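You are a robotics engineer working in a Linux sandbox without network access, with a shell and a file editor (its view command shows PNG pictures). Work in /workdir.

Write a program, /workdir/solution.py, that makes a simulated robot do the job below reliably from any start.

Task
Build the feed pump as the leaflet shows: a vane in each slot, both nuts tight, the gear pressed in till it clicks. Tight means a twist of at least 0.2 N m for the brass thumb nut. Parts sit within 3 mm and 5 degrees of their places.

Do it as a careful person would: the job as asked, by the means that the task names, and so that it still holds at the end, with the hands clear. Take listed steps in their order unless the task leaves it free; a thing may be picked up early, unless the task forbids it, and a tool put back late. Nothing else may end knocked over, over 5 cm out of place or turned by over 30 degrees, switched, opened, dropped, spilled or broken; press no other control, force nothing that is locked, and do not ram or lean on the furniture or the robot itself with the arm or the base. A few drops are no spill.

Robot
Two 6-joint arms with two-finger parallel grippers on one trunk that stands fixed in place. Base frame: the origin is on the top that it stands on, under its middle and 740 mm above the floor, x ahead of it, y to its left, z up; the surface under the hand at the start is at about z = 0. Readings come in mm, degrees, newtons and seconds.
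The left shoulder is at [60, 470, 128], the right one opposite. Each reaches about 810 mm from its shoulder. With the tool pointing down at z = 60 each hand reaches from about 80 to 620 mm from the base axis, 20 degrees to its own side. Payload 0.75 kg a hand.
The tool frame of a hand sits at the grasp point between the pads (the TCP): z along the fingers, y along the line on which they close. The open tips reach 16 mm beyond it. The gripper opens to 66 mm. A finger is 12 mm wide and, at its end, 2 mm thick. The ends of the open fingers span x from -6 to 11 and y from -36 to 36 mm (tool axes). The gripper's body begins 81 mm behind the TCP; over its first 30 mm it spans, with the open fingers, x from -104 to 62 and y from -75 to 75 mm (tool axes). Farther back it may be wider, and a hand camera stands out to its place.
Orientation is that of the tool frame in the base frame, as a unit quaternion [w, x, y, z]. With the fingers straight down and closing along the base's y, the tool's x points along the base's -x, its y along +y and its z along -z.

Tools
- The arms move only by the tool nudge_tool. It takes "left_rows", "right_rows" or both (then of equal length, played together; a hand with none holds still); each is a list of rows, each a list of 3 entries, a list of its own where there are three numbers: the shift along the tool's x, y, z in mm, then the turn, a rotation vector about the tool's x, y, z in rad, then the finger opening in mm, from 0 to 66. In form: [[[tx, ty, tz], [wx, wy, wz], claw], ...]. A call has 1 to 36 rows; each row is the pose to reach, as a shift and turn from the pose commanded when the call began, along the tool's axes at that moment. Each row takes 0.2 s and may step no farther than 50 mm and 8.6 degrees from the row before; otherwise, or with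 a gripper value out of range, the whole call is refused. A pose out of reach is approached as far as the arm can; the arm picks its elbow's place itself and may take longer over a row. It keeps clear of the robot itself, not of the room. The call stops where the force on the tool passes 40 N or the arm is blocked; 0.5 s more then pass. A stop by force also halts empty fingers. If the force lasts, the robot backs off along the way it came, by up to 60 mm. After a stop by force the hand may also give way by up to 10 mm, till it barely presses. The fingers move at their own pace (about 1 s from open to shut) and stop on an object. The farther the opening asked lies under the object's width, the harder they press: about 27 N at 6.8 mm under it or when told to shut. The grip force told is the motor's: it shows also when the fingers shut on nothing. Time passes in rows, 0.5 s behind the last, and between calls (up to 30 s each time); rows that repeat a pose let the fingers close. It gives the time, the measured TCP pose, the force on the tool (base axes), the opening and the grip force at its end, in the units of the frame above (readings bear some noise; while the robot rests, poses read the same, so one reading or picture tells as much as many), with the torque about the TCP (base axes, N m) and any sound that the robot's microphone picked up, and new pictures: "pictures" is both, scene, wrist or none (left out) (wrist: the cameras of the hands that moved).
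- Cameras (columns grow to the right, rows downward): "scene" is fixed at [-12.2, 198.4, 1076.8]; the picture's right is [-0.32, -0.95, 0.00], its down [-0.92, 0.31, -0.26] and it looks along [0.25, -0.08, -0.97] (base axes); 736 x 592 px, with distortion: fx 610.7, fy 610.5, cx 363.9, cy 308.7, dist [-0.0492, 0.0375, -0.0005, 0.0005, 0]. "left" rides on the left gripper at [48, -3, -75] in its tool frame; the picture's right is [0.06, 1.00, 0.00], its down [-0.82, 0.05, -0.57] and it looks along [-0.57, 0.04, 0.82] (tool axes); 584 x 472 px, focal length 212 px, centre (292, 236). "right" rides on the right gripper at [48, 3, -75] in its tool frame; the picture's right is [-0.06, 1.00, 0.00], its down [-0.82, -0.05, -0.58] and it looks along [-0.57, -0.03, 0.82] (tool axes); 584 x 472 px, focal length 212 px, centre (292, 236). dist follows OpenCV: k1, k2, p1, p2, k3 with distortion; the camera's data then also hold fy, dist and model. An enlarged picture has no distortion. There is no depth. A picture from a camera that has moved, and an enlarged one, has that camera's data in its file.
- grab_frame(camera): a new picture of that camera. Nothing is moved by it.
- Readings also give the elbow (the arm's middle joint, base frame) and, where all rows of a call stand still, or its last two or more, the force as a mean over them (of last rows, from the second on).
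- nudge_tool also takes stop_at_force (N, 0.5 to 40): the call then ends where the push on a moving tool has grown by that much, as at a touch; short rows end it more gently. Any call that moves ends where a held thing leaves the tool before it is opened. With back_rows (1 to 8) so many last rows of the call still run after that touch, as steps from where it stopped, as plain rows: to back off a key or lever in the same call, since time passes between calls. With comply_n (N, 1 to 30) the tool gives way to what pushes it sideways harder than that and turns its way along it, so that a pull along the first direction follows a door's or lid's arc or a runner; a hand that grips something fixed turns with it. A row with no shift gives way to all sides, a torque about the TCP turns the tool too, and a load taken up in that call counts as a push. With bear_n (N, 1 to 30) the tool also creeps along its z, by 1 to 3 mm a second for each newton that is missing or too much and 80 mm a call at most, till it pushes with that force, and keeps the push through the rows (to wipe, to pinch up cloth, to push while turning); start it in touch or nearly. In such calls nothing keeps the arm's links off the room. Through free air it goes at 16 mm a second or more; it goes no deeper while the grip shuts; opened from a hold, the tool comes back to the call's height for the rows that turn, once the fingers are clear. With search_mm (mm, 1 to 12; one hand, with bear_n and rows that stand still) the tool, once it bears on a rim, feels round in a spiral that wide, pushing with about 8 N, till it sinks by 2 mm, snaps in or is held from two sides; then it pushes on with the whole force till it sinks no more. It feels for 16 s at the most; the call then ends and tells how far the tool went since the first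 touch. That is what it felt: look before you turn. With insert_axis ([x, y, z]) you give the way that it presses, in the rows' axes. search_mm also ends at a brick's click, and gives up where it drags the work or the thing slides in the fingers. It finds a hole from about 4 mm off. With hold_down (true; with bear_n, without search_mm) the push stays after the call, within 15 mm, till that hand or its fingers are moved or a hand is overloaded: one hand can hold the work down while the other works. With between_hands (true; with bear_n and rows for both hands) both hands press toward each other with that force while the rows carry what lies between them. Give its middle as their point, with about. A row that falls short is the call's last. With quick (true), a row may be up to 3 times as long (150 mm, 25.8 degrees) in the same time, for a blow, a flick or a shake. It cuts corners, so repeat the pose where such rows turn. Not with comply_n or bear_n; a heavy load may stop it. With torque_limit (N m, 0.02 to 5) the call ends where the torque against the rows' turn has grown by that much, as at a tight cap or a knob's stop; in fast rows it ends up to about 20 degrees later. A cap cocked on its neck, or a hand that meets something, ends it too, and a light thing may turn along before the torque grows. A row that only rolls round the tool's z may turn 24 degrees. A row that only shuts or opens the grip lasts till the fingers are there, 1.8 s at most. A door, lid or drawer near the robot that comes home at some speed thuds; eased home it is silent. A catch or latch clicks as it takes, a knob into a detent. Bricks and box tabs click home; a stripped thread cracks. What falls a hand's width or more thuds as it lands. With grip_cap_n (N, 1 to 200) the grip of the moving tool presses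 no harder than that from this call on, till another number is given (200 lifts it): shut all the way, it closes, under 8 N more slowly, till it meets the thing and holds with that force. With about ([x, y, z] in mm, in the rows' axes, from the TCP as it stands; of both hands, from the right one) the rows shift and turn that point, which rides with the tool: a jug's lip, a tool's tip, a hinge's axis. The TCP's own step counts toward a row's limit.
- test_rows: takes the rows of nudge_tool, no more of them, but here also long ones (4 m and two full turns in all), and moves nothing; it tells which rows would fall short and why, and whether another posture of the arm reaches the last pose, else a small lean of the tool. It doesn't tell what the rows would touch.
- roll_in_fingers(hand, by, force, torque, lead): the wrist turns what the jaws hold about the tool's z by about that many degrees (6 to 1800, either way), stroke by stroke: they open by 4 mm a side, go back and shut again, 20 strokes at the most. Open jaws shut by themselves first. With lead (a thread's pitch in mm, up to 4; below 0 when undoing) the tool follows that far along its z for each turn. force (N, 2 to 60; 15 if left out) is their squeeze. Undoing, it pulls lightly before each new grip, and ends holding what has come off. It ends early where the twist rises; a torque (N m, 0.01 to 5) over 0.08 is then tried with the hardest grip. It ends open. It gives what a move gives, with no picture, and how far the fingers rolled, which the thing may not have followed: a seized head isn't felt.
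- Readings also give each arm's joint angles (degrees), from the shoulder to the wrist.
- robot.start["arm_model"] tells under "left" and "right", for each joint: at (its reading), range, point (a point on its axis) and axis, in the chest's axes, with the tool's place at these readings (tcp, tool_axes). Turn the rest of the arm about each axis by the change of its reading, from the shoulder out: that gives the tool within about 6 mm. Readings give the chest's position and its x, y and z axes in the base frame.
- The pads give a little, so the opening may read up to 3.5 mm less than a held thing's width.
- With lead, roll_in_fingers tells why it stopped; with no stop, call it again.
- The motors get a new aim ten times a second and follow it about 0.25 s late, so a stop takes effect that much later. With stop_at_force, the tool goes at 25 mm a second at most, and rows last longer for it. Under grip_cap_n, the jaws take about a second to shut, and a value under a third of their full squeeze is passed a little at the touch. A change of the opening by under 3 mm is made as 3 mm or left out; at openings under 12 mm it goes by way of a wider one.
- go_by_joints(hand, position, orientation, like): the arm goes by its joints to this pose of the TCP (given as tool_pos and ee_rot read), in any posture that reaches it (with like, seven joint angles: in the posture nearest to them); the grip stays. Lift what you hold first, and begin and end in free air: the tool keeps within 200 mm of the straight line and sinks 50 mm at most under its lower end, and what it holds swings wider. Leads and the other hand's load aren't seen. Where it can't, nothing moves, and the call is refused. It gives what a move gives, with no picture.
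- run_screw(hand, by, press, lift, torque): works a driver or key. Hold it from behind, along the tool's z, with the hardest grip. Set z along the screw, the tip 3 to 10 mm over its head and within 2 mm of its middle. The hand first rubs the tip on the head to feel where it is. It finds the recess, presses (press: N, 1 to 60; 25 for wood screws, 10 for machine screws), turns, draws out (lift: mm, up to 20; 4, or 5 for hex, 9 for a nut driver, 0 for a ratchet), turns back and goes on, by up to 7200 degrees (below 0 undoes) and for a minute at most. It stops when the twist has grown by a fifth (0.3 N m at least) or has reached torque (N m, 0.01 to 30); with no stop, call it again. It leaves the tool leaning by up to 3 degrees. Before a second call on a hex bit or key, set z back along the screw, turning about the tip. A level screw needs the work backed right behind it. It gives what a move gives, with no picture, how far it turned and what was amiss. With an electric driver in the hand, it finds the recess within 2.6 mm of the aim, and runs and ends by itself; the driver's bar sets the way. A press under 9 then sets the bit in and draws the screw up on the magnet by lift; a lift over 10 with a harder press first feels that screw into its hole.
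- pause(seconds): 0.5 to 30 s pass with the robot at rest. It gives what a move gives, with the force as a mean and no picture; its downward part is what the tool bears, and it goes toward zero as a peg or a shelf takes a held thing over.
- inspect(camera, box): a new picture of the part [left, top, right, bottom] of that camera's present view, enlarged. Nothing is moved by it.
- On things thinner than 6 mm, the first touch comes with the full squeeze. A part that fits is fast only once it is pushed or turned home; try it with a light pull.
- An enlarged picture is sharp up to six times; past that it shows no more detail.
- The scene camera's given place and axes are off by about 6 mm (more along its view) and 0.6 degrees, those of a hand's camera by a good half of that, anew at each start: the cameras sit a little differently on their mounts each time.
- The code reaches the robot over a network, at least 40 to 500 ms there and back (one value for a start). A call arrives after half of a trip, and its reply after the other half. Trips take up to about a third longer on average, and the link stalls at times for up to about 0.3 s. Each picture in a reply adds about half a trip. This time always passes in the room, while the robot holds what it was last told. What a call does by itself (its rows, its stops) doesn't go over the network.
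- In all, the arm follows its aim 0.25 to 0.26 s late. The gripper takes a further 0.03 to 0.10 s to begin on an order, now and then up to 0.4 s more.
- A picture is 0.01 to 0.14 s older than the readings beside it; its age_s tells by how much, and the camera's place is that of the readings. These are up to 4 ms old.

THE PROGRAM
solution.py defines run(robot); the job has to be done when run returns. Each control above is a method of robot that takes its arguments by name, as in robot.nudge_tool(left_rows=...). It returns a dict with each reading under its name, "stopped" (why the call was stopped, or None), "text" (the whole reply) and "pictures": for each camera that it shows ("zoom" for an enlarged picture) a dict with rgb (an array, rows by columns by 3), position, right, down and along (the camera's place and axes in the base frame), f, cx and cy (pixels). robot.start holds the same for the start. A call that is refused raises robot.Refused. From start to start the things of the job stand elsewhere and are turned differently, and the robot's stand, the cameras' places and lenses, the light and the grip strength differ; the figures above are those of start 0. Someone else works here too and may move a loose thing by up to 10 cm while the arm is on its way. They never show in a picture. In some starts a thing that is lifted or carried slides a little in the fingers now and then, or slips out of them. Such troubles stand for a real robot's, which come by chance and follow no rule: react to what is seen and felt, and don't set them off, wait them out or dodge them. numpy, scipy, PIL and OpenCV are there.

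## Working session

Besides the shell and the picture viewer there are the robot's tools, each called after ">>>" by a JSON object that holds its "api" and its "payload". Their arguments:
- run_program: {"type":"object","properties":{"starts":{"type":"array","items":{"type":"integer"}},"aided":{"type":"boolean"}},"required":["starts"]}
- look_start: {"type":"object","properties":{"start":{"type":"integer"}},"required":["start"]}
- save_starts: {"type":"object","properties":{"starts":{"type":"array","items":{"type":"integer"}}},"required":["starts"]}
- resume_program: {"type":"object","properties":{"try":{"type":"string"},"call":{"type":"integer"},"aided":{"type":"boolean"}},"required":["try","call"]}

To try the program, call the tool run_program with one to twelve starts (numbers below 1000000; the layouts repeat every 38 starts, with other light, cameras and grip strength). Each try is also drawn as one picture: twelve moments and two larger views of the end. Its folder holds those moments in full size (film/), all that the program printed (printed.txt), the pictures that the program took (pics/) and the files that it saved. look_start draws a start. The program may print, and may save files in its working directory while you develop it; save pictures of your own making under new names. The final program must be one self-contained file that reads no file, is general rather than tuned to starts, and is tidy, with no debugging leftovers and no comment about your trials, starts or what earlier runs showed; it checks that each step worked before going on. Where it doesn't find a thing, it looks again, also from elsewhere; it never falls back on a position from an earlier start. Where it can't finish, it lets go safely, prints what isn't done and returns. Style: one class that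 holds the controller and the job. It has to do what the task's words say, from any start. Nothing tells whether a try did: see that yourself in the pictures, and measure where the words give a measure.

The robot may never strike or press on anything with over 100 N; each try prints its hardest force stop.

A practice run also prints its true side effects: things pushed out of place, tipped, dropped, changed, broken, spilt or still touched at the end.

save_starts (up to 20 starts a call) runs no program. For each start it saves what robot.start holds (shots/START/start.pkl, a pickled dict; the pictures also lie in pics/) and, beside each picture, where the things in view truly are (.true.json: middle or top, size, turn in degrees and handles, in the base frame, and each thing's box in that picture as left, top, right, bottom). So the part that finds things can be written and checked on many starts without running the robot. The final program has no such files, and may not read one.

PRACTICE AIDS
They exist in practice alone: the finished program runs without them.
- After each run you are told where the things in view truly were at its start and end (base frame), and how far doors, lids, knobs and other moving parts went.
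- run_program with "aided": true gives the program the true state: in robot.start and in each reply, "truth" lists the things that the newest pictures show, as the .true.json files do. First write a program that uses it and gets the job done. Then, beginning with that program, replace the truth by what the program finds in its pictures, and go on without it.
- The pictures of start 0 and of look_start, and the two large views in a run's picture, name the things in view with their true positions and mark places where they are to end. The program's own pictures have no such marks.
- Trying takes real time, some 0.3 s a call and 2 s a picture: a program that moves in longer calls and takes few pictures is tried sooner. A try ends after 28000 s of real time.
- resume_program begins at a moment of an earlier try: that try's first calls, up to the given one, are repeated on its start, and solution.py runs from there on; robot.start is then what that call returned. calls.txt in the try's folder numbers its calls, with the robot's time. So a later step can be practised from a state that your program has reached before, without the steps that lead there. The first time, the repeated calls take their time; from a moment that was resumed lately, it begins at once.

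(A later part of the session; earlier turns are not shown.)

```bash
cd /workdir && cat src/c_*.py
```

```text
# ---------------------------------------------------------------- the controller

ARM_ERRORS = np.r_[np.array([1.5, 1.5, 1.5, 3, 3, 3]) * DEG, .005, .015, .015, .03, .03, .003, 10, 10, 10]
EASY_POSTURE = np.array([50, 25, 85, 0, 70, 0]) * DEG
LOCAL_ERRORS = np.r_[.7, .7, .8, np.full(3, .25 * DEG)]
FIT_ERRORS = np.r_[.12, .12, .6, .5 * DEG, .5 * DEG, .15 * DEG]
ASKEW_ERRORS = np.r_[10, 10, 10, np.full(3, 12 * DEG)]
EDGE_ERROR = .1
JOINT_STIFFNESS = np.array([43, 265, 227, 10, 37, 10]) * 1000.
JOINT_SAG = np.array([(0, 0, -.25, 0, -.05, 0), (0, -1.03, -.08, 0, 0, 0), (0, -.14, -.04, 0, 0, 0)]) * DEG
JOINT_FRICTION = np.array([(.09, .35, .3, .09, .17, .11), (0, .55, 0, 0, 0, 0), (0, .08, .02, 0, 0, 0)]) * DEG
JOINT_SCATTER = np.array([.05, .12, .08, .12, .14, .1]) * DEG
CAMERA_MOUNTS = {'left': pose((47, -2.9, -74.7), rotation((-.4895, -.4613, 1.459))),
                 'right': pose((47, 2.9, -74.7), rotation((-.4684, -.4975, 1.5738)))}
PICTURE_SIZE = np.array([584, 472])
TIP = np.array([3.4, 0, 16])
TIP_CORNERS = np.array([(-1.5, 0, 16), (8.4, 0, 16)])
OPEN = 66
UPRIGHT = 38 * DEG
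ATTEMPTS = 12
STROKE = 180 * DEG
GRASP_ERRORS = np.r_[.6, .4, .6, 1 * DEG, .7 * DEG, 1.5 * DEG]
SLIDE_ERRORS = np.r_[.35, .3, .45, .7 * DEG, 1 * DEG, 1 * DEG]
SLIDES = (0, 2.5, 4, 5.5, 7, 8.5)
LIKE_POSE = np.r_[12, 12, 12, np.full(3, 7 * DEG)]
TRAVEL_LEVEL = 105
DETOURS = [(370, 150), (290, 150), (330, 300)]
MAP_CELL, CLUTTER_TOP, LEAFLET_TOP, LEAFLET_SLOPE = 3, 28, 270, .25
MAP = level_grid((330, 40), (420, 660), 0, MAP_CELL)
POSTS = [(0, 0, 48, 118), (0, 0, 20, 1000), (60, 470, 75, 200), (60, -470, 75, 200)]
Trouble = RuntimeError
PARKING = {'left': 35 * DEG, 'right': 5 * DEG}
LOOKOUTS = {'left': [(250, -6, (10, -35, -80)), (340, 1, (-78, -52, -26, 0)), (430, 8, (10, -18, -48, -78)),
                     (430, 18, (-50,))],
            'right': [(250, -6, (25, 75)), (340, 1, (78, 49, 20)), (430, 8, (22, 50, 78)), (430, 18, (40,))]}
SURVEY_BOX = [160, 0, 425, 214]


class PumpBuilder:
    """Finds the parts, keeps the arms calibrated against them and builds the pump.

    One Kalman filter holds what the arms' readings hide (joint offsets, a shift of the base and
    an error that fades with motion) together with the place and heading of each thing.
    """

    def __init__(self, robot):
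        self.robot = robot
        self.reply = robot.start
        self.state, self.spread = np.zeros(0), np.zeros((0, 0))
        self.things = [Record(kind=kind, form=SHAPES[kind], slot=self.add_unknowns(np.ones(4)), base=None,
                              found=False, fast=False, last_seen=None, moves=0, turned=0) for kind in KIT]
        self.block = self.things[0]
        self.arms = [self.make_arm(hand) for hand in HANDS]
        self.views, self.room, self.costs, self.snapped = [], None, {}, False

    # ------------------------------------------------------------ kinematics

    def make_arm(self, hand):
        model, chest = self.robot.start['arm_model'][hand], np.array(self.robot.start['chest position'])
        axes = np.array(model['axis'])[JOINTS]
        arm = Record(hand=hand, zero=np.array(model['at'])[JOINTS] * DEG,
                     limits=np.array(model['range'])[JOINTS] * DEG,
                     axes=axes / np.linalg.norm(axes, axis=1)[:, None],
                     points=np.array(model['point'])[JOINTS] + chest,
                     home=pose(chest + model['tcp'], rotation(rotation_vector(np.array(model['tool_axes']).T))),
                     slot=self.add_unknowns(np.r_[ARM_ERRORS, LOCAL_ERRORS]), mount=CAMERA_MOUNTS[hand],
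                     drift=np.zeros(6), opening=OPEN, held=None, grip=None, in_step=False, bumps=0, failures=[],
                     knows_camera=False, knows_block=False, focal=self.robot.start['pictures'][hand]['f'])
        arm.joints = arm.zero.copy()
        arm.looked_from = arm.aim = arm.zero.copy()
        return arm

    def chain(self, arm, joints):
        """The tool's pose and its Jacobian."""
        R, shift, axes, points = np.eye(3), np.zeros(3), [], []
        for axis, point, angle in zip(arm.axes, arm.points, joints - arm.zero):
            axes.append(R @ axis)
            points.append(R @ point + shift)
            R = R @ rotation(axis * angle)
            shift = points[-1] - R @ point
        T = pose(shift, R) @ arm.home
        return T, np.vstack([np.cross(axes, T[:3, 3] - np.array(points)).T, np.transpose(axes)])

    def true_chain(self, arm, joints):
        errors = self.state[arm.slot]
        T, jacobian = self.chain(arm, joints + errors[:6] + errors[6:12] * (joints - EASY_POSTURE))
        return displaced(T, errors[15:] + np.r_[errors[12:15], 0, 0, 0]), jacobian

    def tool(self, arm):
        """Where the tool truly is."""
        return self.true_chain(arm, arm.joints)[0]

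    def iterate(self, arm, target, joints):
        for _ in range(25):
            T, jacobian = self.true_chain(arm, joints)
            error = difference(T, target)
            if np.abs(error * (1, 1, 1, 200, 200, 200)).max() < .01:
                return joints
            step = np.linalg.lstsq(jacobian, error, rcond=None)[0]
            joints = joints + step / max(1, np.abs(step).max() / .4)
        return None

    def bearing(self, arm, position):
        """Direction and distance of a place from the arm's waist."""
        x, y = np.asarray(position)[:2] - arm.points[0, :2]
        return np.arctan2(y, x), np.hypot(x, y)

    def solve(self, arm, target, near=None):
        """The joint readings at which the tool truly has this pose, or None.

        Without readings to stay `near`, a margin is kept to the limits of the joints.
        """
        seed = near
        if near is None:
            swing = wrapped(self.bearing(arm, target[:3, 3])[0] - self.bearing(arm, arm.home[:3, 3])[0])
            roll = arm.zero[5] + (heading(target) - heading(arm.home) - swing) * np.sign(arm.axes[5, 2])
            seed = np.r_[arm.zero[0] + swing * arm.axes[0, 2], EASY_POSTURE[1:5], wrapped(roll)]
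        joints = self.iterate(arm, target, seed)
        if joints is None:
            return None
        margin = 1 * DEG if near is not None else 7 * DEG
        room = np.minimum(joints - arm.limits[:, 0], arm.limits[:, 1] - joints).min()
        return joints if room > margin and joints[2] > 22 * DEG + margin and abs(joints[3]) < 1.3 else None

    def leaned(self, arm, target, angle):
        """The pose with the fingers swung outward from the arm's waist, about their tips."""
        around, tip = self.bearing(arm, target[:3, 3])[0], pose(carry(target, TIP))
        return tip @ pose(R=rotation(angle * np.array([np.sin(around), -np.cos(around), 0]))) @ inverse(tip) @ target

    def solve_loosely(self, arm, target, near=None):
        """Like `solve`, but the tool may lean as far as it has to."""
        for angle in (0, 4, -6, 8, 12, -14, 17, 23, 30):
            joints = self.solve(arm, self.leaned(arm, target, angle * DEG), near)
            if joints is not None:
                return joints
        return None

    # ------------------------------------------------------------ motion

    def note(self, reply):
        self.reply = reply
        self.snapped |= 'snap' in reply['text'].partition('heard:')[2]
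        for arm in self.arms:
            read = pose(reply[arm.hand + '_tool_pos'], from_quaternion(reply[arm.hand + '_ee_rot']))
            joints = np.array(reply[arm.hand + '_joint angles'])[JOINTS] * DEG
            T, jacobian = self.chain(arm, joints)
            weights = np.r_[np.full(3, 1 / .07 ** 2), np.full(3, 1 / (.05 * DEG) ** 2)]
            normal = jacobian.T * weights @ jacobian + np.eye(6) / (.05 * DEG) ** 2
            arm.joints = joints + np.linalg.solve(normal, jacobian.T * weights @ difference(T, read))
        return reply

    def width(self, arm):
        return self.reply[arm.hand + '_gripper_width']

    def aim_for(self, arm, joints, senses=0):
        """The aim that holds these readings against gravity, and friction if the joints are to move."""
        reach = self.bearing(arm, self.chain(arm, joints)[0][:3, 3])[1] / 400
        load = np.array([1, reach, reach * HANDLING[arm.held.kind].weight if arm.held else 0])
        return joints + arm.drift + load @ JOINT_SAG + senses * (load @ JOINT_FRICTION)

    def get_in_step(self, arm):
        """Rows count from the last order, which a stop leaves unknown; this gives a known one."""
        aim, arm.in_step = self.aim_for(arm, arm.joints), True
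        T = self.chain(arm, aim)[0]
        try:
            self.note(self.robot.go_by_joints(hand=arm.hand, position=T[:3, 3].tolist(), like=np.insert(
                aim / DEG, 2, 0).tolist(), orientation=to_quaternion(T[:3, :3])))
        except self.robot.Refused:
            aim = arm.joints
        arm.aim = aim

    def play(self, arm, aims, **options):
        """Sends joint aims as rows; false if the robot stopped short."""
        aims, k = [arm.aim, *aims], 1
        while k < len(aims):
            step = difference(self.chain(arm, aims[k - 1])[0], self.chain(arm, aims[k])[0])
            if np.linalg.norm(step[:3]) > 48 or np.linalg.norm(step[3:]) > 8.2 * DEG:
                aims.insert(k, (aims[k - 1] + aims[k]) / 2)
            else:
                k += 1
        for batch in np.array_split(aims[1:], (len(aims) + 34) // 36):
            back = inverse(self.chain(arm, arm.aim)[0])
            steps = [back @ self.chain(arm, aim)[0] for aim in batch]
            rows = [[T[:3, 3].tolist(), rotation_vector(T[:3, :3]).tolist(), float(arm.opening)] for T in steps]
            self.note(self.robot.nudge_tool(**{arm.hand + '_rows': rows}, **options))
            arm.aim = batch[-1]
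            stop = self.reply['stopped']
            if stop:
                arm.aim = arm.joints
            if arm.held is not None and ('held thing' in (stop or '') or self.width(arm) < arm.held_width - 2.5):
                self.let_slip(arm)
            if stop:
                return False
        return True

    def let_slip(self, arm):
        thing, arm.held = arm.held, None
        self.forget(thing, self.tool(arm)[:3, 3])
        raise Trouble(f'the {thing.kind} slipped out')

    def eased_path(self, arm, stations, pace):
        """Readings for each row on the way through the stations, slow at the start and at the end."""
        stations, lengths = np.vstack([arm.joints, *stations]), [0]
        for start, end in zip(stations, stations[1:]):
            step = self.chain(arm, (start + end) / 2)[1] @ (end - start)
            lengths.append(lengths[-1] + max(np.linalg.norm(step[:3]), np.linalg.norm(step[3:]) * pace / (7 * DEG)))
        marks = [0]
        while len(marks) == 1 or marks[-1] < lengths[-1]:
            marks.append(marks[-1] + min(pace, 6 + marks[-1], 2 + .5 * (lengths[-1] - marks[-1])))
        return np.array([np.interp(marks, lengths, readings) for readings in stations.T]).T

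    def drive(self, arm, stations, pace=35, free=True, **options):
        """Leads the joints through these readings, each with a lead that overcomes its friction."""
        if not arm.in_step:
            self.get_in_step(arm)
        path = self.eased_path(arm, stations, pace)
        senses = np.clip(np.diff(path, axis=0) / (.002 * DEG), -1, 1)
        aims = [self.aim_for(arm, joints, sense) for joints, sense in zip(path[1:], senses)]
        done = self.play(arm, aims + [aims[-1]] * 2 + [self.aim_for(arm, path[-1])], **options)
        if free and not done:
            stop, back = self.reply['stopped'], np.abs(path - arm.joints).sum(1).argmin()
            self.drive(arm, [path[max(0, back - 2)]], 10, False)
            arm.bumps += 1
            raise Trouble(stop)
        if free:
            error = path[-1] - arm.joints
            arm.drift = .9 * arm.drift + .2 * np.clip(error, -.5 * DEG, .5 * DEG)
            arm.in_step = np.abs(error).max() < 1.2 * DEG
        return done

    def miss(self, arm, target, point):
        """How far a point of the tool is from where the target pose has it, and the Jacobian of that."""
        T, jacobian = self.true_chain(arm, arm.joints)
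        return difference(T @ pose(point), target @ pose(point)), lever(T[:3, :3] @ point) @ jacobian

    def settle(self, arm, target, point=TIP, within=(.4, 1.3, .6 * DEG), tries=6, free=True, slope=(0, 0)):
        """Trims the pose till `point` is `within` (sideways, in height, in turn) of its place.

        Sideways counts from a line through that place with this `slope`. Small steps of a joint scatter, so
        each round moves only the joints that are worth it; one that stuck gets more lead the next time.
        """
        weights, stuck = np.diag(1 / np.repeat(within, (2, 1, 3))), np.zeros(6)
        weights[:2, 2] = -np.array(slope) / within[0]
        for attempt in range(tries + 1):
            error, jacobian = (weights @ part for part in self.miss(arm, target, point))
            if max(np.hypot(*error[:2]), abs(error[2]), np.linalg.norm(error[3:])) < 1:
                return True
            if attempt == tries:
                return False
            options = []
            for chosen in (list(c) for n in range(1, 7) for c in combinations(range(6), n)):
                step = np.zeros(6)
                step[chosen] = np.linalg.lstsq(jacobian[:, chosen], error, rcond=None)[0]
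                scatter = (jacobian[:, chosen] * JOINT_SCATTER[chosen]) ** 2
                options.append((((error - jacobian @ step) ** 2).sum() + .3 * scatter.sum(), step))
            start, step = arm.joints, min(options, key=lambda option: option[0])[1]
            stuck *= stuck * step > 0
            if not self.drive(arm, [start + step + stuck], free=free):
                return False
            stuck = (stuck + np.sign(step) * JOINT_SCATTER * .6) * ((arm.joints - start) * step < .3 * step ** 2)

    def lag(self, arm, target):
        """How far the hand is above a target."""
        return -self.miss(arm, target, TIP)[0][2]

    def give(self, arm):
        """How far the joints, and with them the hand, give way to a push of 1 N from below."""
        rates = self.chain(arm, arm.joints)[1][2]
        return rates / JOINT_STIFFNESS, rates @ (rates / JOINT_STIFFNESS)

    def lower(self, arm, target, force, within, swing=None):
        """Sinks to `within` mm of a target below; false if something holds the hand up against that force.

        With `swing`, the joints' change for a rise of 1 mm, it goes by that and not in a straight line.
        """
        most, short = min(1.5 + force * self.give(arm)[1], 12), 0
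        while (gap := self.lag(arm, target)) > within:
            depth = min(gap + short, most)
            if swing is None:
                done = self.glide(arm, backed_off(target, gap - depth), 5, free=False)
            else:
                done = self.drive(arm, [arm.joints - depth * swing], 4, free=False)
            sunk = gap - self.lag(arm, target)
            short = max(depth - sunk, 0)
            if not done or short > .7 * most and sunk < .15:
                return gap - sunk < within
        return True

    def glide(self, arm, target, pace=20, **options):
        """A straight move of the tool; it leans only where it could not reach otherwise."""
        stations = self.line_of_stations(arm, arm.joints, target)
        if not stations:
            raise Trouble('a pose is out of reach')
        return self.drive(arm, stations, pace, **options)

    def line_of_stations(self, arm, joints, target):
        start, stations = self.true_chain(arm, joints)[0], []
        step = difference(start, target)
        count = int(max(np.linalg.norm(step[:3]) / 30, np.linalg.norm(step[3:]) / (15 * DEG))) + 1
        for k in range(count):
            joints = self.solve_loosely(arm, displaced(start, step * (k + 1) / count), joints)
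            if joints is None:
                return []
            stations.append(joints)
        return stations

    def above(self, arm, joints):
        """Stations that take the hand up till it, and what it holds, clears all on the table."""
        T = self.true_chain(arm, joints)[0]
        rise = TRAVEL_LEVEL - carry(T, self.outline(arm)[:, :3])[:, 2].min()
        return self.line_of_stations(arm, joints, backed_off(T, rise)) if rise > 3 else []

    def travel(self, arm, target):
        """Up, across on a way that clears the tall things, and down to the target."""
        goal = self.solve_loosely(arm, target)
        if goal is None:
            raise Trouble('a pose is out of reach')
        if np.linalg.norm(target[:3, 3] - self.parking(arm)[:3, 3]) > 1:
            self.park(self.other(arm))
        up, down = self.above(arm, arm.joints), self.above(arm, goal)[::-1] + [goal]
        ends = [(up or [arm.joints])[-1], down[0]]
        ways = [[]] + [[self.drawn_in(arm, joints, *via) for joints in ends] for via in DETOURS]
        ways.sort(key=lambda way: self.crowding_along(arm, [ends[0], *way, ends[1]]) + len(way))
        self.drive(arm, up + ways[arm.bumps % len(ways)] + down, 45)
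        arm.bumps = 0

    def drawn_in(self, arm, joints, distance, height):
        """The same swing of the waist and roll of the wrist, with the hand elsewhere."""
        around = self.bearing(arm, self.true_chain(arm, joints)[0][:3, 3])[0]
        inner = self.solve_loosely(arm, self.polar_pose(arm, around, distance, height))
        return joints if inner is None else np.r_[inner[:5], joints[5]]

    def polar_pose(self, arm, around, distance, height, lean=0):
        """A pose by direction and distance from the arm's waist, with the camera on the inner side."""
        x, y = arm.points[0, :2] + distance * np.array([np.cos(around), np.sin(around)])
        return tool_down((x, y, height), around + np.pi, lean)

    def other(self, arm):
        return self.arms[arm is self.arms[0]]

    def parking(self, arm):
        return self.polar_pose(arm, PARKING[arm.hand], 230, 290)

    def park(self, arm):
        if np.linalg.norm(difference(self.tool(arm), self.parking(arm))[:3]) > 60:
            self.travel(arm, self.parking(arm))

    def set_fingers(self, arm, opening, **options):
        arm.opening = float(np.clip(opening, 0, OPEN))
        return self.play(arm, [arm.aim], **options)

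    def twist(self, arm, opening, angle):
        """Sets the fingers, then rolls the hand clockwise; gives the twist in N m that it bears at the end."""
        turns = [*np.linspace(0, angle, int(abs(angle) / (23 * DEG)) + 2), angle, angle, angle]
        rows = [[[0, 0, 0], [0, 0, float(turn)], opening] for turn in turns]
        self.note(self.robot.nudge_tool(**{arm.hand + '_rows': rows}))
        arm.aim, arm.opening = arm.aim - np.eye(6)[5] * angle * np.sign(arm.axes[5, 2]), opening
        if self.reply['stopped']:
            arm.aim = arm.joints
            raise Trouble(self.reply['stopped'])
        return self.reply[arm.hand + '_wrist_torque'][2]

    # ------------------------------------------------------------ the filter

    def add_unknowns(self, errors):
        count = len(self.state)
        self.state = np.r_[self.state, np.zeros(len(errors))]
        self.spread = np.pad(self.spread, (0, len(errors)))
        slot = np.arange(count, len(self.state))
        self.spread[slot, slot] = np.square(errors)
        return slot

    def put(self, thing, T, error, turn_error, height_error=.2):
        """Forgets what was known of a thing's place and takes this one; a fitted part's is on the block."""
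        T = T @ inverse(thing.form.rest)
        self.state[thing.slot] = *T[:3, 3], heading(T)
        self.spread[thing.slot], self.spread[:, thing.slot] = 0, 0
        self.spread[thing.slot, thing.slot] = np.square([error, error, height_error, turn_error])

    def forget(self, thing, last_seen=None):
        thing.last_seen = self.place_of(thing)[:3, 3] if last_seen is None else last_seen
        thing.found, thing.fast, thing.base = False, False, None

    def unsettle(self, thing, error, turn_error):
        """Allows for a shift of the thing that has not been seen."""
        self.spread[thing.slot, thing.slot] += np.square([error, error, 0, turn_error])

    def place_of(self, thing):
        T = upright(*self.state[thing.slot]) @ thing.form.rest
        return T if thing.base is None else self.place_of(thing.base) @ T

    def fade_local_error(self, arm, keep=None):
        if keep is None:
            keep = np.exp(-np.sum(((arm.joints - arm.looked_from) / (.5, .5, .5, .5, .5, 1.5)) ** 2) - .002)
        local, arm.looked_from = arm.slot[15:], arm.joints
        self.state[local] *= keep
        self.spread[local] *= keep
        self.spread[:, local] *= keep
        self.spread[local, local] += (1 - keep ** 2) * LOCAL_ERRORS ** 2

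    def sighting_slopes(self, arm, thing):
        """How the unknowns shift the pose at which this arm's camera sees a thing."""
        (T, jacobian), place = self.true_chain(arm, arm.joints), self.place_of(thing)[:3, 3]
        slopes = np.zeros((6, len(self.state)))
        slopes[:, arm.slot] = -lever(place - T[:3, 3]) @ np.c_[jacobian, jacobian * (arm.joints - EASY_POSTURE),
                                                               np.eye(6)[:, :3], np.eye(6)]
        frame = np.eye(4)
        for link in filter(None, (thing.base, thing)):
            origin = carry(frame, self.state[link.slot[:3]])
            slopes[:, link.slot] = (lever(place - origin) @ np.kron(np.eye(2), frame[:3, :3]))[:, [0, 1, 2, 5]]
            frame = self.place_of(link)
        return slopes

    def absorb(self, arm, thing, fit):
        """Learns from a sighting, unless it is too far from what was expected."""
        T, slopes = self.place_of(thing), self.sighting_slopes(arm, thing)
        to_foot = lever(-T[:3, 2] * thing.form.edges[:, 2].max())
        in_depth = np.r_[T[:3, 3] - (self.tool(arm) @ arm.mount)[:3, 3], 0, 0, 0] * EDGE_ERROR / thing.form.size
        expected = (slopes @ self.spread @ slopes.T + 4 * fit.spread + to_foot * FIT_ERRORS ** 2 @ to_foot.T
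                    + np.outer(in_depth, in_depth))
        surprise = difference(T, fit.pose)
        if surprise @ np.linalg.solve(expected, surprise) > 40:
            return False
        gain = self.spread @ slopes.T @ np.linalg.inv(expected)
        self.state += gain @ surprise
        self.spread -= gain @ expected @ gain.T
        return True

    # ------------------------------------------------------------ looking

    def box_round(self, arm, points):
        """The part of the hand camera's picture that shows these points."""
        whole = Record(camera=self.tool(arm) @ arm.mount, f=arm.focal, centre=PICTURE_SIZE / 2)
        pixels = np.clip(project(whole, points)[0], 0, PICTURE_SIZE)
        size = np.clip((np.ptp(pixels, axis=0) / PICTURE_SIZE).max(), 1 / 6, 1) * PICTURE_SIZE
        corner = np.clip((pixels.min(0) + pixels.max(0) - size) / 2, 0, PICTURE_SIZE - size)
        return np.rint(np.r_[corner, corner + size]).astype(int).tolist()

    def photograph(self, arm, points=None):
        """A view from the hand's camera, enlarged to show these points or all that lies before the fingers."""
        box = SURVEY_BOX if points is None else self.box_round(arm, points)
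        picture = self.robot.inspect(camera=arm.hand, box=box)['pictures']['zoom']
        view = make_view(picture, self.tool(arm) @ arm.mount)
        for side in (-1, 1):
            corners = project(view, carry(self.tool(arm), finger_corners(self.width(arm), side)))[0]
            ends = [corners[k] + 40 * (corners[k] - corners[near]) for k, near in ((4, 3), (0, 1))]
            wedge = np.rint(np.vstack([corners, ends])).astype(np.int32)
            cv2.fillPoly(view.free, [wedge], 0)
            cv2.polylines(view.free, [wedge], True, 0, int(4 + view.f / 80))
        return view

    def standing(self):
        """The things whose place is known and that no hand holds."""
        return [thing for thing in self.things if thing.found and (thing.base or thing).found
                and all(thing is not arm.held for arm in self.arms)]

    def occluders(self, arm, but=None):
        solids = [(self.place_of(thing), thing.form) for thing in self.standing() if thing is not but]
        if arm.held is not None and arm.held is not but:
            solids.append((self.tool(arm) @ arm.grip, arm.held.form))
        return solids

    def calibrate_camera(self, arm):
        """Finds the camera's place on the hand from the open fingers' edges."""
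        edges = []
        for side in (-1, 1):
            corners = finger_corners(self.width(arm), side)
            edges += [line(a, b, .7) for a, b in zip(corners, corners[1:])]
        fingers, T = shape(0, edges, []), self.tool(arm)
        view = self.photograph(arm, carry(T, [(14, -52, 14), (14, 52, 14), (-16, -48, -24), (-16, 48, -24)]))
        view.free[:] = 1
        points = fingers.edges[::3, :3]
        outward = np.cross(fingers.edges[::3, 3:], points - arm.mount[:3, 3]) * -np.sign(points[:, 1:2])
        outward /= np.linalg.norm(outward, axis=1)[:, None]
        shifts = np.mgrid[-9:10, -9:10, -10:11].reshape(3, -1).T
        light, dark = (sample(view.tone.mean(2), project(view, carry(T, points + shifts[:, None] + gap * outward))[0])
                       for gap in (.8, -.8))
        start = T @ pose(shifts[np.clip(light - dark, -1, 2).mean(1).argmax()])
        turning = lever(-T[:3, :3] @ arm.mount[:3, 3])
        spread = turning @ np.diag(np.r_[3., 3, 3, np.full(3, .5 * DEG)] ** 2) @ turning.T
        fit = fit_shape(view, fingers, start, spread, (2, 1, .5))
        if fit.score > .7:
            arm.mount = inverse(fit.pose) @ view.camera
        return fit.score > .7

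    def doubts(self, arm, thing):
        """The spread of the pose at which a thing will be seen, and how far aside it may be."""
        slopes = self.sighting_slopes(arm, thing)
        spread = slopes @ self.spread @ slopes.T + np.diag((ASKEW_ERRORS / 3 if thing.form.askew else FIT_ERRORS) ** 2)
        return spread, 3.5 * np.sqrt(max(spread[0, 0], spread[1, 1]))

    def sight(self, arm, thing, score=.45):
        """Looks at a thing where it is expected; false if it isn't there. Its top plate also tells of the block."""
        self.fade_local_error(arm)
        view = self.photograph(arm, surroundings(thing.form, self.place_of(thing), 4 + self.doubts(arm, thing)[1]))
        plates = [part for part in self.things if part.base is thing and part.fast and part.form.size > 50]
        return any([self.measure(arm, part, view, score) for part in plates[-1:] + [thing]])

    def measure(self, arm, thing, view, score=.45):
        """Fits a thing to a view from where the arm is now, and learns from that."""
        (spread, doubt), T = self.doubts(arm, thing), self.place_of(thing)
        view.camera, view.occluders = self.tool(arm) @ arm.mount, self.occluders(arm, thing)
        starts = [T]
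        if doubt > 3:
            foot, step = T @ inverse(thing.form.rest), 4 * DEG
            swing = int(min(3 * np.sqrt(spread[5, 5]), thing.form.period / 2) / step)
            matches = match_shape(view, thing.form, foot[:3, 3], (doubt, doubt), heading(foot) + step * np.arange(
                -swing, swing + 1), .2 + thing.form.size / 70, 1 + 2 * (doubt > 8))
            starts += [start for _, start in matches]
        reaches = (6, 3, 1.5, .8) if doubt > 20 else (3, 1.5, .8) if doubt > 6 else (1.5, .8)
        fit = best_fit(view, thing.form, starts, 4 * spread, reaches)
        if thing.kind == 'vane' and thing.base is None:
            fit.score *= min(1, red_overlap(view, thing.form, fit.pose) / .7)
        if fit.score <= score or fit.seen <= .12:
            return False
        if thing.form.askew:
            self.lay_askew(thing, thing.form, fit.pose)
        return self.absorb(arm, thing, fit)

    def lay_askew(self, thing, form, T):
        """Gives a part the tilt of this pose; its place is left to the sighting that follows."""
        thing.form = tipped(form, T[:3, :3], askew=True)
        self.put(thing, T, 80, 20 * DEG, 80)

    def sight_held(self, arm, errors=SLIDE_ERRORS, slides=SLIDES):
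        """Measures how the held thing sits in the fingers, where it may have slid down since it was grasped."""
        T, form, small = self.tool(arm), arm.held.form, arm.held.kind == 'vane'
        view = self.photograph(arm, surroundings(form, T @ arm.grasped, 10))
        axes, red, best = np.kron(np.eye(2), T[:3, :3]), red_parts(view), .35
        for slide in slides:
            looseness = 3 if slide and not small else 1
            start, spread = raised(T @ arm.grasped, -slide), axes * (looseness * errors) ** 2 @ axes.T
            fit = fit_shape(view, form, start, spread, (2.5, 1.2, .5) if looseness > 1 else (1.5, .8, .5))
            step, inside = difference(start, fit.pose), silhouette(view, form, fit.pose) & (view.free > 0)
            cover = min(1, red[inside].mean() / .9) if small and inside.any() else 1
            merit = fit.score * cover - .01 * step @ np.linalg.solve(spread, step) - .04 * (slide > 0)
            if merit > best:
                best, arm.grip = merit, inverse(T) @ fit.pose
```

```bash
cd /workdir && cat src/d_*.py src/e_*.py
```

```text
    # ------------------------------------------------------------ finding the parts

    def missing(self):
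        return [thing for thing in self.things if not thing.found]

    def lookouts(self, shift):
        """Poses from which the hands' cameras together see the whole table."""
        return [(arm, self.polar_pose(arm, (around + 10 * shift) * DEG, distance, 290, (lean + 5 * shift) * DEG))
                for arm in self.arms for distance, lean, directions in LOOKOUTS[arm.hand] for around in directions]

    def lookouts_over(self, place, shift):
        stations = []
        for arm in sorted(self.arms, key=lambda arm: self.bearing(arm, place)[1]):
            around, distance = self.bearing(arm, place)
            reach = np.clip(distance, 200, 430)
            if distance < 650:
                lean = np.arctan2(distance - reach, 300)
                stations.append((arm, self.polar_pose(arm, around + shift * 90 / reach, reach, 290, lean)))
        return stations

    def reach_lookout(self, arm, station):
        """Takes the hand to a lookout; false if it can't get there."""
        return (self.solve_loosely(arm, station) is not None and self.crowding(station, hand_points(OPEN)) < 5
                and self.attempt(self.travel, arm, station))

    def survey(self):
        """Looks over the whole table, to find the parts and to chart what else is there."""
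        for shift in (0, 1, -1):
            for arm, station in self.lookouts(shift):
                if (self.missing() or not shift) and self.reach_lookout(arm, station):
                    arm.knows_camera = arm.knows_camera or self.calibrate_camera(arm)
                    self.views.append(self.scan(arm, False))
        self.chart()

    def search(self, thing):
        """Looks for a part where it was last, then all over the table. Failing that, it doubts the lookalikes."""
        near = np.zeros(3) if thing.last_seen is None else thing.last_seen
        if self.block.found and np.linalg.norm((near - self.place_of(self.block)[:3, 3])[:2]) < 70:
            self.search_seats(thing)
        for shift in (0, 1, -1):
            stations = sorted(self.lookouts(shift), key=lambda station: np.linalg.norm(station[1][:3, 3] - near))
            for arm, station in self.lookouts_over(near, shift) * (thing.last_seen is not None) + stations:
                if not thing.found and self.reach_lookout(arm, station):
                    self.scan(arm, True)
            for arm, station in self.lookouts_over(near, shift) * (thing.last_seen is not None):
                if not thing.found and self.reach_lookout(arm, station):
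                    self.scan_askew(arm, thing)
            if thing.found:
                return
            for other in self.standing():
                if other.base is None and any({other.kind, thing.kind} <= set(kinds) for kinds in LOOKALIKES):
                    self.forget(other)
        raise LookupError(f'the {thing.kind} is nowhere to be seen')

    def scan(self, arm, fallen_too):
        """Enters the missing parts that lie before the hand. The large ones calibrate it and come first."""
        self.fade_local_error(arm)
        view = self.photograph(arm)
        view.arm, view.joints = arm, arm.joints
        read_table(view)
        for thing in self.standing():
            if thing.base is None and thing.form.size > 20 and in_sight(
                    view, carry(self.place_of(thing), thing.form.corners)).mean() > .8:
                self.measure(arm, thing, view)
                view.camera = self.tool(arm) @ arm.mount
        view.occluders, tried = [], []
        for large in (True, False):
            kinds = {thing.kind for thing in self.missing() if (SHAPES[thing.kind].size > 20) == large}
            for find in self.find_parts(arm, view, self.forms_of(sorted(kinds), fallen_too), tried):
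                fit = self.identify(arm, find, fallen_too)
                if fit is not None and self.enter(arm, fit):
                    tried.append(find.mask)
            view.camera = self.tool(arm) @ arm.mount
        return view

    def scan_askew(self, arm, thing):
        """Looks for a lost part at any height and tilt, round the place where it was last."""
        x, y = thing.last_seen[:2]
        self.sight(arm, self.block)
        view = self.photograph(arm, np.array([(*corner, z) for corner in disc(x, y, 125) for z in (0, 80)]))
        view.occluders, fits = self.occluders(arm), []
        for kind, form in self.forms_of([thing.kind], True):
            cell = .6 + form.size / 40
            for z in range(0, 85, 14):
                for _, T in match_shape(view, form, np.array([x, y, z]), (85, 85), all_yaws(form, cell), cell, 2):
                    fit = self.fit_part_to(view, kind, form, T, np.diag(ASKEW_ERRORS ** 2), (4, 2, 1))
                    middle = carry(fit.pose, form.corners.mean(0))
                    if middle[2] > 0 and self.gaps(middle[None], self.block)[0] > 0:
                        fits.append(fit)
        best = max(fits, key=likelihood, default=None)
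        if best is not None and convincing(best):
            self.lay_askew(thing, best.form, best.pose)
            thing.found = self.absorb(arm, thing, best)

    @staticmethod
    def fit_part_to(view, kind, form, start, spread, reaches):
        fit = best_fit(view, form, [start], spread, reaches)
        fit.kind, fit.form = kind, form
        fit.score *= min(1, red_overlap(view, form, fit.pose) / .8) if kind == 'vane' else 1
        return fit

    @staticmethod
    def forms_of(kinds, fallen_too):
        """The (kind, shape) pairs that parts of these kinds may show."""
        return [(kind, form) for kind in kinds
                for form in [SHAPES[kind], *FALLEN.get(kind, []) * (fallen_too or kind == 'vane')]]

    def unknown_spread(self, arm):
        """How far a part that is seen for the first time may be from a level pose on the table."""
        jacobian, slopes = self.true_chain(arm, arm.joints)[1], np.zeros((6, len(self.state)))
        slopes[:, arm.slot] = np.c_[jacobian, jacobian * (arm.joints - EASY_POSTURE), np.eye(6)[:, :3], np.eye(6)]
        tilt = np.sqrt(np.diag(slopes[3:5] @ self.spread @ slopes[3:5].T).max()) + 1 * DEG
        return np.diag(np.r_[np.full(3, 2 + 150 * tilt), tilt, tilt, 8 * DEG] ** 2)

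    def find_parts(self, arm, view, forms, known):
        """Fits of these shapes to what is new in the view, the most telling first."""
        taken = np.zeros_like(view.bare)
        for mask in known + [silhouette(view, thing.form, self.place_of(thing), 3) for thing in self.standing()]:
            taken |= mask
        clutter = (~view.bare & ~taken & (view.free > 0)).astype(np.uint8)
        clutter = cv2.morphologyEx(clutter, cv2.MORPH_OPEN, np.ones((3, 3), np.uint8)) > 0
        spread, fits, finds = self.unknown_spread(arm), [], []
        for kind, form in forms if clutter[::4, ::4].any() else ():
            starts = proposals(view, kind, form, REST_TOP * (kind == 'plate'), clutter)
            fits += filter(None, (recognise(view, kind, form, start, spread) for start in starts))
        for fit in sorted(fits, key=telling, reverse=True):
            fit.mask, fit.local = silhouette(view, fit.form, fit.pose), inverse(view.camera) @ fit.pose
            if taken[fit.mask].mean() < .5:
                finds.append(fit)
                taken |= fit.mask
        return finds

    def identify(self, arm, find, fallen_too):
        """Tells from an enlarged picture which part a find is and how it lies; None if it is no part."""
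        seen, spread = self.tool(arm) @ arm.mount @ find.local, self.unknown_spread(arm)
        view, fits = self.photograph(arm, surroundings(find.form, seen, 10)), []
        middle = project(view, carry(seen @ inverse(find.form.rest), (0, 0, find.form.top)))[0]
        for kind, form in self.forms_of(next(kinds for kinds in LOOKALIKES if find.kind in kinds), fallen_too):
            if form.size > 50:
                start = seen @ upright(z=find.form.top - form.top)
                starts = [start, turned_round(start)][:1 + (kind in ('plate', 'cover'))]
                fits += [self.fit_part_to(view, kind, form, T, spread, (5, 2.5, 1.2, .8)) for T in starts]
            else:
                cell, centre = .2 + form.size / 45, cast(view, middle, form.top)[0] * (1, 1, 0)
                count = 3 if kind == 'vane' else 1
                matches = match_shape(view, form, centre, (13, 13), all_yaws(form, cell), cell, count)
                fits += [self.fit_part_to(view, kind, form, T, spread, (1.5, .7)) for _, T in matches]
        best = max(fits, key=likelihood)
        whole = in_sight(view, surroundings(best.form, best.pose, 4, central(best.form.edges))).all()
        return best if convincing(best) and whole else None

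    def enter(self, arm, fit):
        """Takes a fit for a known part that is seen again, or else for a missing one."""
        foot = fit.pose @ inverse(fit.form.rest)
        for thing in self.standing():
            apart = np.linalg.norm(self.place_of(thing)[:2, 3] - fit.pose[:2, 3])
            if thing.form is fit.form and thing.base is None and apart < 45:
                turn = self.state[thing.slot[3]] - heading(foot)
                turn -= wrapped(turn, fit.form.period) if fit.form.period else 0
                spin = pose(foot[:3, 3]) @ upright(yaw=turn) @ pose(-foot[:3, 3])
                if self.absorb(arm, thing, Record(pose=spin @ fit.pose, spread=fit.spread)):
                    return True
            if gap_to(thing.form, self.place_of(thing), carry(fit.pose, fit.form.corners.mean(0))) < 3:
                return False
        lost = [thing for thing in self.missing() if thing.kind == fit.kind]
        toppled = fit.form is not SHAPES[fit.kind] and fit.kind != 'vane'
        if not lost or toppled and self.gaps(carry(fit.pose, [(0, 0, MIDDLES[fit.kind])]) * (1, 1, 0))[1] < 3:
            return False
        thing = lost[0]
        on_rest = thing.kind == 'plate' and thing.last_seen is None
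        height, doubt = (REST_TOP / 2, 5) if thing.kind == 'plate' and not on_rest else (REST_TOP * on_rest, .2)
        thing.form = fit.form
        self.put(thing, upright(*foot[:2, 3], height, heading(foot)) @ fit.form.rest, 80, 20 * DEG, doubt)
        thing.found = self.absorb(arm, thing, fit)
        return thing.found

    # ------------------------------------------------------------ room to move in

    def chart(self):
        """Maps where the survey saw neither bare table nor a part; what is wide and far off is the leaflet."""
        clutter = np.ones(MAP.shape[:2], bool)
        for view in self.views:
            view.camera, empty = self.true_chain(view.arm, view.joints)[0] @ view.arm.mount, view.bare.copy()
            for thing in self.standing():
                if thing is not self.block:
                    empty |= silhouette(view, thing.form, self.place_of(thing), 7) & (view.free > 0)
            clutter &= lay_flat(view, empty.astype(np.uint8), MAP) == 0
        core = (distance_map(~clutter) > 65) & (MAP[..., 0] > 400)
        labels = cv2.connectedComponents(core.astype(np.uint8))[1]
        tall = clutter & (distance_map(np.isin(labels, labels[:, -1]) & core) < 80)
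        for plate in [thing for thing in self.standing() if thing.kind == 'plate']:
            clutter |= (np.abs(carry(inverse(self.place_of(plate)), MAP)[..., :2]) < (40, 24)).all(-1)
        self.room = Record(clutter=distance_map(clutter), tall=distance_map(tall))
        self.views = []

    def gaps(self, points, but=None):
        """How far points are from the things that are certain to be there, and from the clutter."""
        x, y, z = np.moveaxis(points, -1, 0)
        solid = [np.maximum(np.hypot(x - px, y - py) - radius, z - top) for px, py, radius, top in POSTS]
        for thing in self.standing():
            T = self.place_of(thing)
            if thing is not but and np.hypot(x - T[0, 3], y - T[1, 3]).min() < thing.form.size + 70:
                solid.append(gap_to(thing.form, T, points))
        if self.room is None:
            return np.min(solid, axis=0), np.full(x.shape, np.inf)
        cells = (points[..., :2] - MAP[0, 0, :2]).reshape(1, -1, 2) / MAP_CELL
        back = np.reshape(z, (1, -1, 1)) * (LEAFLET_SLOPE / MAP_CELL, 0)
        solid.append(np.maximum(sample(self.room.tall, cells - back).reshape(x.shape), z - LEAFLET_TOP))
        return np.min(solid, axis=0), np.maximum(sample(self.room.clutter, cells).reshape(x.shape), z - CLUTTER_TOP)

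    def crowding(self, T, outline, but=None):
        """By how much a hand with this outline and pose falls short of the room that it should have."""
        points, room = carry(T, outline[:, :3]), outline[:, 3]
        solid, clutter = self.gaps(points, but)
        low = np.where(room > 10, 4, -1) - points[:, 2]
        lacks = [(room - solid, 1), (-solid, 8), (room - clutter, .5), (-4 - clutter, 3), (low, 3)]
        return sum(weight * max(0, lack.max()) for lack, weight in lacks)

    def outline(self, arm):
        """The outline of a hand with what it holds."""
        points = hand_points(self.width(arm))
        if arm.held is None:
            return points
        return np.vstack([points, np.insert(carry(arm.grip, arm.held.form.corners), 3, 5, axis=1)])

    def crowding_along(self, arm, stations):
        outline = self.outline(arm) + (0, 0, 0, 5)
        between = [a + (b - a) * share for a, b in zip(stations, stations[1:]) for share in np.arange(.05, 1, .1)]
        return max(self.crowding(self.true_chain(arm, joints)[0], outline) for joints in between)

    # ------------------------------------------------------------ planning a move

    def pose_cost(self, arm, T, opening, thing, rise, care=.3):
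        """What speaks against a pose of the hand from which it must also be able to rise.

        A stretched arm trembles, which counts as much as the move needs `care`. So do a nearly straight wrist
        and failures in a like pose.
        """
        key = (arm.hand, round(opening), rise, care, *T[:3, 3].round(), *T[:3, :3].round(2).ravel())
        if key not in self.costs:
            (around, distance), (mast_around, mast_distance) = self.bearing(arm, T[:3, 3]), self.bearing(arm, (0, 0))
            joints = self.solve(arm, T) if distance < 720 else None
            if joints is None or self.solve(arm, backed_off(T, rise), joints) is None:
                self.costs[key] = np.inf
            else:
                lean, stretch = np.arccos(np.clip(-T[2, 2], -1, 1)) / DEG, max(0, 60 - joints[2] / DEG)
                past_mast = min(distance - mast_distance, 130 - mast_distance * abs(around - mast_around))
                failures = sum((np.abs(difference(T, failed)) < LIKE_POSE).all() for failed in arm.failures)
                self.costs[key] = (self.crowding(T, hand_points(opening), thing) + lean / 12 + joints[5] ** 2 / 5
                                   + care * stretch + max(0, 27 - abs(joints[4]) / DEG) / 2 + max(0, past_mast)
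                                   + 5 * failures ** 2)
        return self.costs[key]

    @staticmethod
    def grasp_poses(kind, T, for_seat):
        """Poses of the hand on a part that lies at pose T, each with its lean.

        The hand tilts along with a part that is nearly upright, and the lean counts from there.
        """
        handling, tilt = HANDLING[kind], np.arccos(np.clip(T[2, 2], -1, 1))
        if tilt < UPRIGHT or kind not in MIDDLES:
            frame, tips = T @ upright(z=handling.tips), pose((handling.shift, 0, 0) - TIP)
            headings = QUARTERS if kind == 'vane' and not for_seat else handling.grips
            leans = (0, -10, 10, -20, 20, -35, 35)[:5 if for_seat else None]
        else:
            frame, tips = pose(carry(T, (0, 0, MIDDLES[kind]))), pose((0, 0, 4) - TIP)
            headings = ALL_ROUND if tilt > 165 * DEG else np.arctan2(T[1, 2], T[0, 2]) + BOTH_WAYS
            leans = (-41, -38, -28, -14, 0, 14, 28, 38, 46, 49)
        heights = carry(T, SHAPES[kind].corners)[:, 2]
        floor = (-.5 if np.ptp(heights) < 7 else 1.5) + max(0, heights.min()) * (handling.tips > 0)
        for yaw in headings:
            for lean in np.array(leans) * DEG:
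                tool = frame @ tool_down((0, 0, 0), yaw, lean) @ tips
                yield raised(tool, max(0, floor - carry(tool, TIP_CORNERS)[:, 2].min())), lean

    def picks(self, thing, T, for_seat=False):
        """The ways to pick up a part that lies at pose T, the best first; fewer will do to seat it."""
        picks = []
        for tool, lean in self.grasp_poses(thing.kind, T, for_seat):
            grip = inverse(tool) @ T
            width = np.ptp(carry(grip, SHAPES[thing.kind].corners)[:, 1])
            slant = lean - upright_lean(grip)
            for arm in self.arms:
                cost, opening = min((self.pose_cost(arm, tool, opening, thing, 25) + extra, opening) for opening, extra
                                    in ((min(width + 16, OPEN), 0), (min(width + 8, OPEN), 1.5)))
                if cost < np.inf:
                    cost += 1.5 * max(0, cost - 10)
                    picks.append(Record(cost=cost, arm=arm, grip=grip, width=width, opening=opening, lean=lean,
                                        slant=wrapped(slant, np.pi if thing.kind == 'vane' else 2 * np.pi)))
        return sorted(picks, key=lambda pick: pick.cost)

    @staticmethod
    def release_height(kind, grip):
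        """How far above its seat a part is let go, so that the fingertips stay off what is there."""
        handling, tips = HANDLING[kind], carry(inverse(grip), TIP_CORNERS)[:, 2].min()
        return max(handling.landing, handling.floor + .8 - handling.seat - tips)

    def seat_cost(self, thing, pick, seat):
        handling, low = HANDLING[thing.kind], self.release_height(thing.kind, pick.grip)
        T = raised(seat, low) @ inverse(pick.grip)
        cost = self.pose_cost(pick.arm, T, pick.width + handling.release, thing, round(handling.entry + 12 - low), 1.3)
        return cost + .3 * max(0, pick.lean / DEG) * (thing.kind == 'vane')

    def nut_grasp(self, nut, yaw):
        """The hand round a nut on its stud, low enough to follow it all the way down."""
        point = carry(self.place_of(self.block), (*self.state[nut.slot[:2]], HANDLING['nut'].seat + 4.5))
        return tool_down(point, yaw) @ pose((0, 0, -TIP[2]))

    def turning_cost(self, arm, nut, yaw):
        return max(self.pose_cost(arm, self.nut_grasp(nut, yaw - turn), 36, nut, 25, .5)
                   for turn in np.linspace(0, STROKE, 13))

    def direct_plan(self, thing, T, seats):
        """The best way to take an upright part from pose T straight to one of its seats, or None."""
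        plans = [Record(cost=pick.cost + self.seat_cost(thing, pick, self.place_of(anchor) @ seat), pick=pick,
                        anchor=anchor, seat=seat, spot=None)
                 for pick in self.picks(thing, T, True) for anchor, seat in seats]
        return min((plan for plan in plans if plan.cost < np.inf), key=lambda plan: plan.cost, default=None)

    def free_spots(self, thing, arm, wanted):
        """Places within the arm's reach to set a part down, with up to `wanted` mm of room round them."""
        grid, block = MAP[::4, ::4].reshape(-1, 3), self.place_of(self.block)[:3, 3]
        room = np.min([self.gaps(grid + (0, 0, z), thing) for z in (4, 33)], axis=(0, 1))
        reach = {other.hand: np.linalg.norm(grid[:, :2] - other.points[0, :2], axis=1) for other in self.arms}
        nearest = min(self.bearing(other, block)[1] for other in self.arms)
        builder = np.min([reach[other.hand] for other in self.arms
                          if self.bearing(other, block)[1] <= max(nearest, 500)], axis=0)
        apart = np.linalg.norm(grid - block, axis=1)
        merit = np.minimum(room, wanted) - .03 * apart - .3 * np.maximum(130 - apart, 0)
        merit -= .4 * sum(np.maximum(np.abs(distance - 380) - 130, 0) for distance in (reach[arm.hand], builder))
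        usable = (room > SHAPES[thing.kind].size + 8) & (grid[:, 0] > 20) & (self.block.found | (apart > 230))
        spots = []
        while usable.any() and len(spots) < 8:
            spots.append(grid[np.where(usable, merit, -np.inf).argmax()])
            usable &= np.linalg.norm(grid - spots[-1], axis=1) > 35
        return spots

    def set_downs(self, thing, pick, turn, spot):
        """Costs and poses for setting a part down at a spot after tilting the hand by `turn`, the best first."""
        options = []
        for yaw in ALL_ROUND:
            T = tool_down((0, 0, 0), yaw, pick.lean + turn) @ pick.grip
            points = carry(T, SHAPES[thing.kind].corners)
            T = pose(spot - np.r_[points.mean(0)[:2], points[:, 2].min()]) @ T
            options.append((self.pose_cost(pick.arm, T @ inverse(pick.grip), pick.width + 10, thing, 25), T))
        return sorted((option for option in options if option[0] < np.inf), key=lambda option: option[0])

    @staticmethod
    def rightings(pick):
        """The tilts of the hand that stand the part up or, if it is upside down, lay it on its side."""
        turns = [-pick.slant] if abs(pick.slant) < 100 * DEG else [np.pi / 2, -np.pi / 2]
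        return [turn for turn in turns if -44.5 * DEG < pick.lean + turn < 52.5 * DEG]

    def cost_from(self, thing, T, seats):
        """What it will cost to go on with a part that lies at pose T."""
        if abs(T[2, 2]) > .96 and (T[2, 2] > 0 or thing.kind == 'vane'):
            plan = self.direct_plan(thing, upright(*T[:2, 3], 0, heading(T)), seats)
            return 25 if plan is None else plan.cost
        return 25 + min([pick.cost for pick in self.picks(thing, T) if self.rightings(pick)] + [50])

    def detour_plan(self, thing, seats):
        """The best way to move a part to where, and how, it can be taken further, or None."""
        T, plans = self.place_of(thing), []
        picks, toppled = self.picks(thing, T), T[2, 2] < np.cos(UPRIGHT)
        for arm in self.arms:
            own = [pick for pick in picks if pick.arm is arm]
            moves = [(pick, turn) for pick in own for turn in self.rightings(pick)][:4] if toppled else []
            moves += [(pick, 0) for pick in own[:4 if thing.form.size < 50 else 10]]
            for spot in self.free_spots(thing, arm, 110 if toppled else thing.form.size + 45) if moves else ():
                options = [(pick.cost + cost + 15 * (toppled and not turn), pick, place) for pick, turn in moves
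                           for cost, place in self.set_downs(thing, pick, turn, spot)[:3]]
                options.sort(key=lambda option: option[0])
                for cost, pick, place in options[:3 if thing.form.period else 1]:
                    if cost + 3 < min([plan.cost for plan in plans] + [np.inf]) - 4:
                        plans.append(Record(cost=cost + self.cost_from(thing, place, seats), pick=pick, spot=place))
        return min(plans, key=lambda plan: plan.cost, default=None)

    def plan(self, things, seats):
        """The best next move for any of these like parts: to a seat if possible, else to a better place."""
        self.costs = {}
        plans = [(self.direct_plan(thing, self.place_of(thing), seats), thing)
                 for thing in things if thing.form.edges is SHAPES[thing.kind].edges
                 and thing.form.rest[2, 2] > np.cos(UPRIGHT)]
        options = [(plan.cost, plan, thing) for plan, thing in plans if plan]
        if min([option[0] for option in options] + [np.inf]) > 13:
            plans = [(self.detour_plan(thing, seats), thing) for thing in things]
            options += [(plan.cost + 6 + 8 * thing.moves, plan, thing) for plan, thing in plans if plan]
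        if not options:
            for thing in things:
                self.forget(thing)
            raise Trouble(f'there is no way to take the {things[0].kind}')
        return min(options, key=lambda option: option[0])[1:]
```

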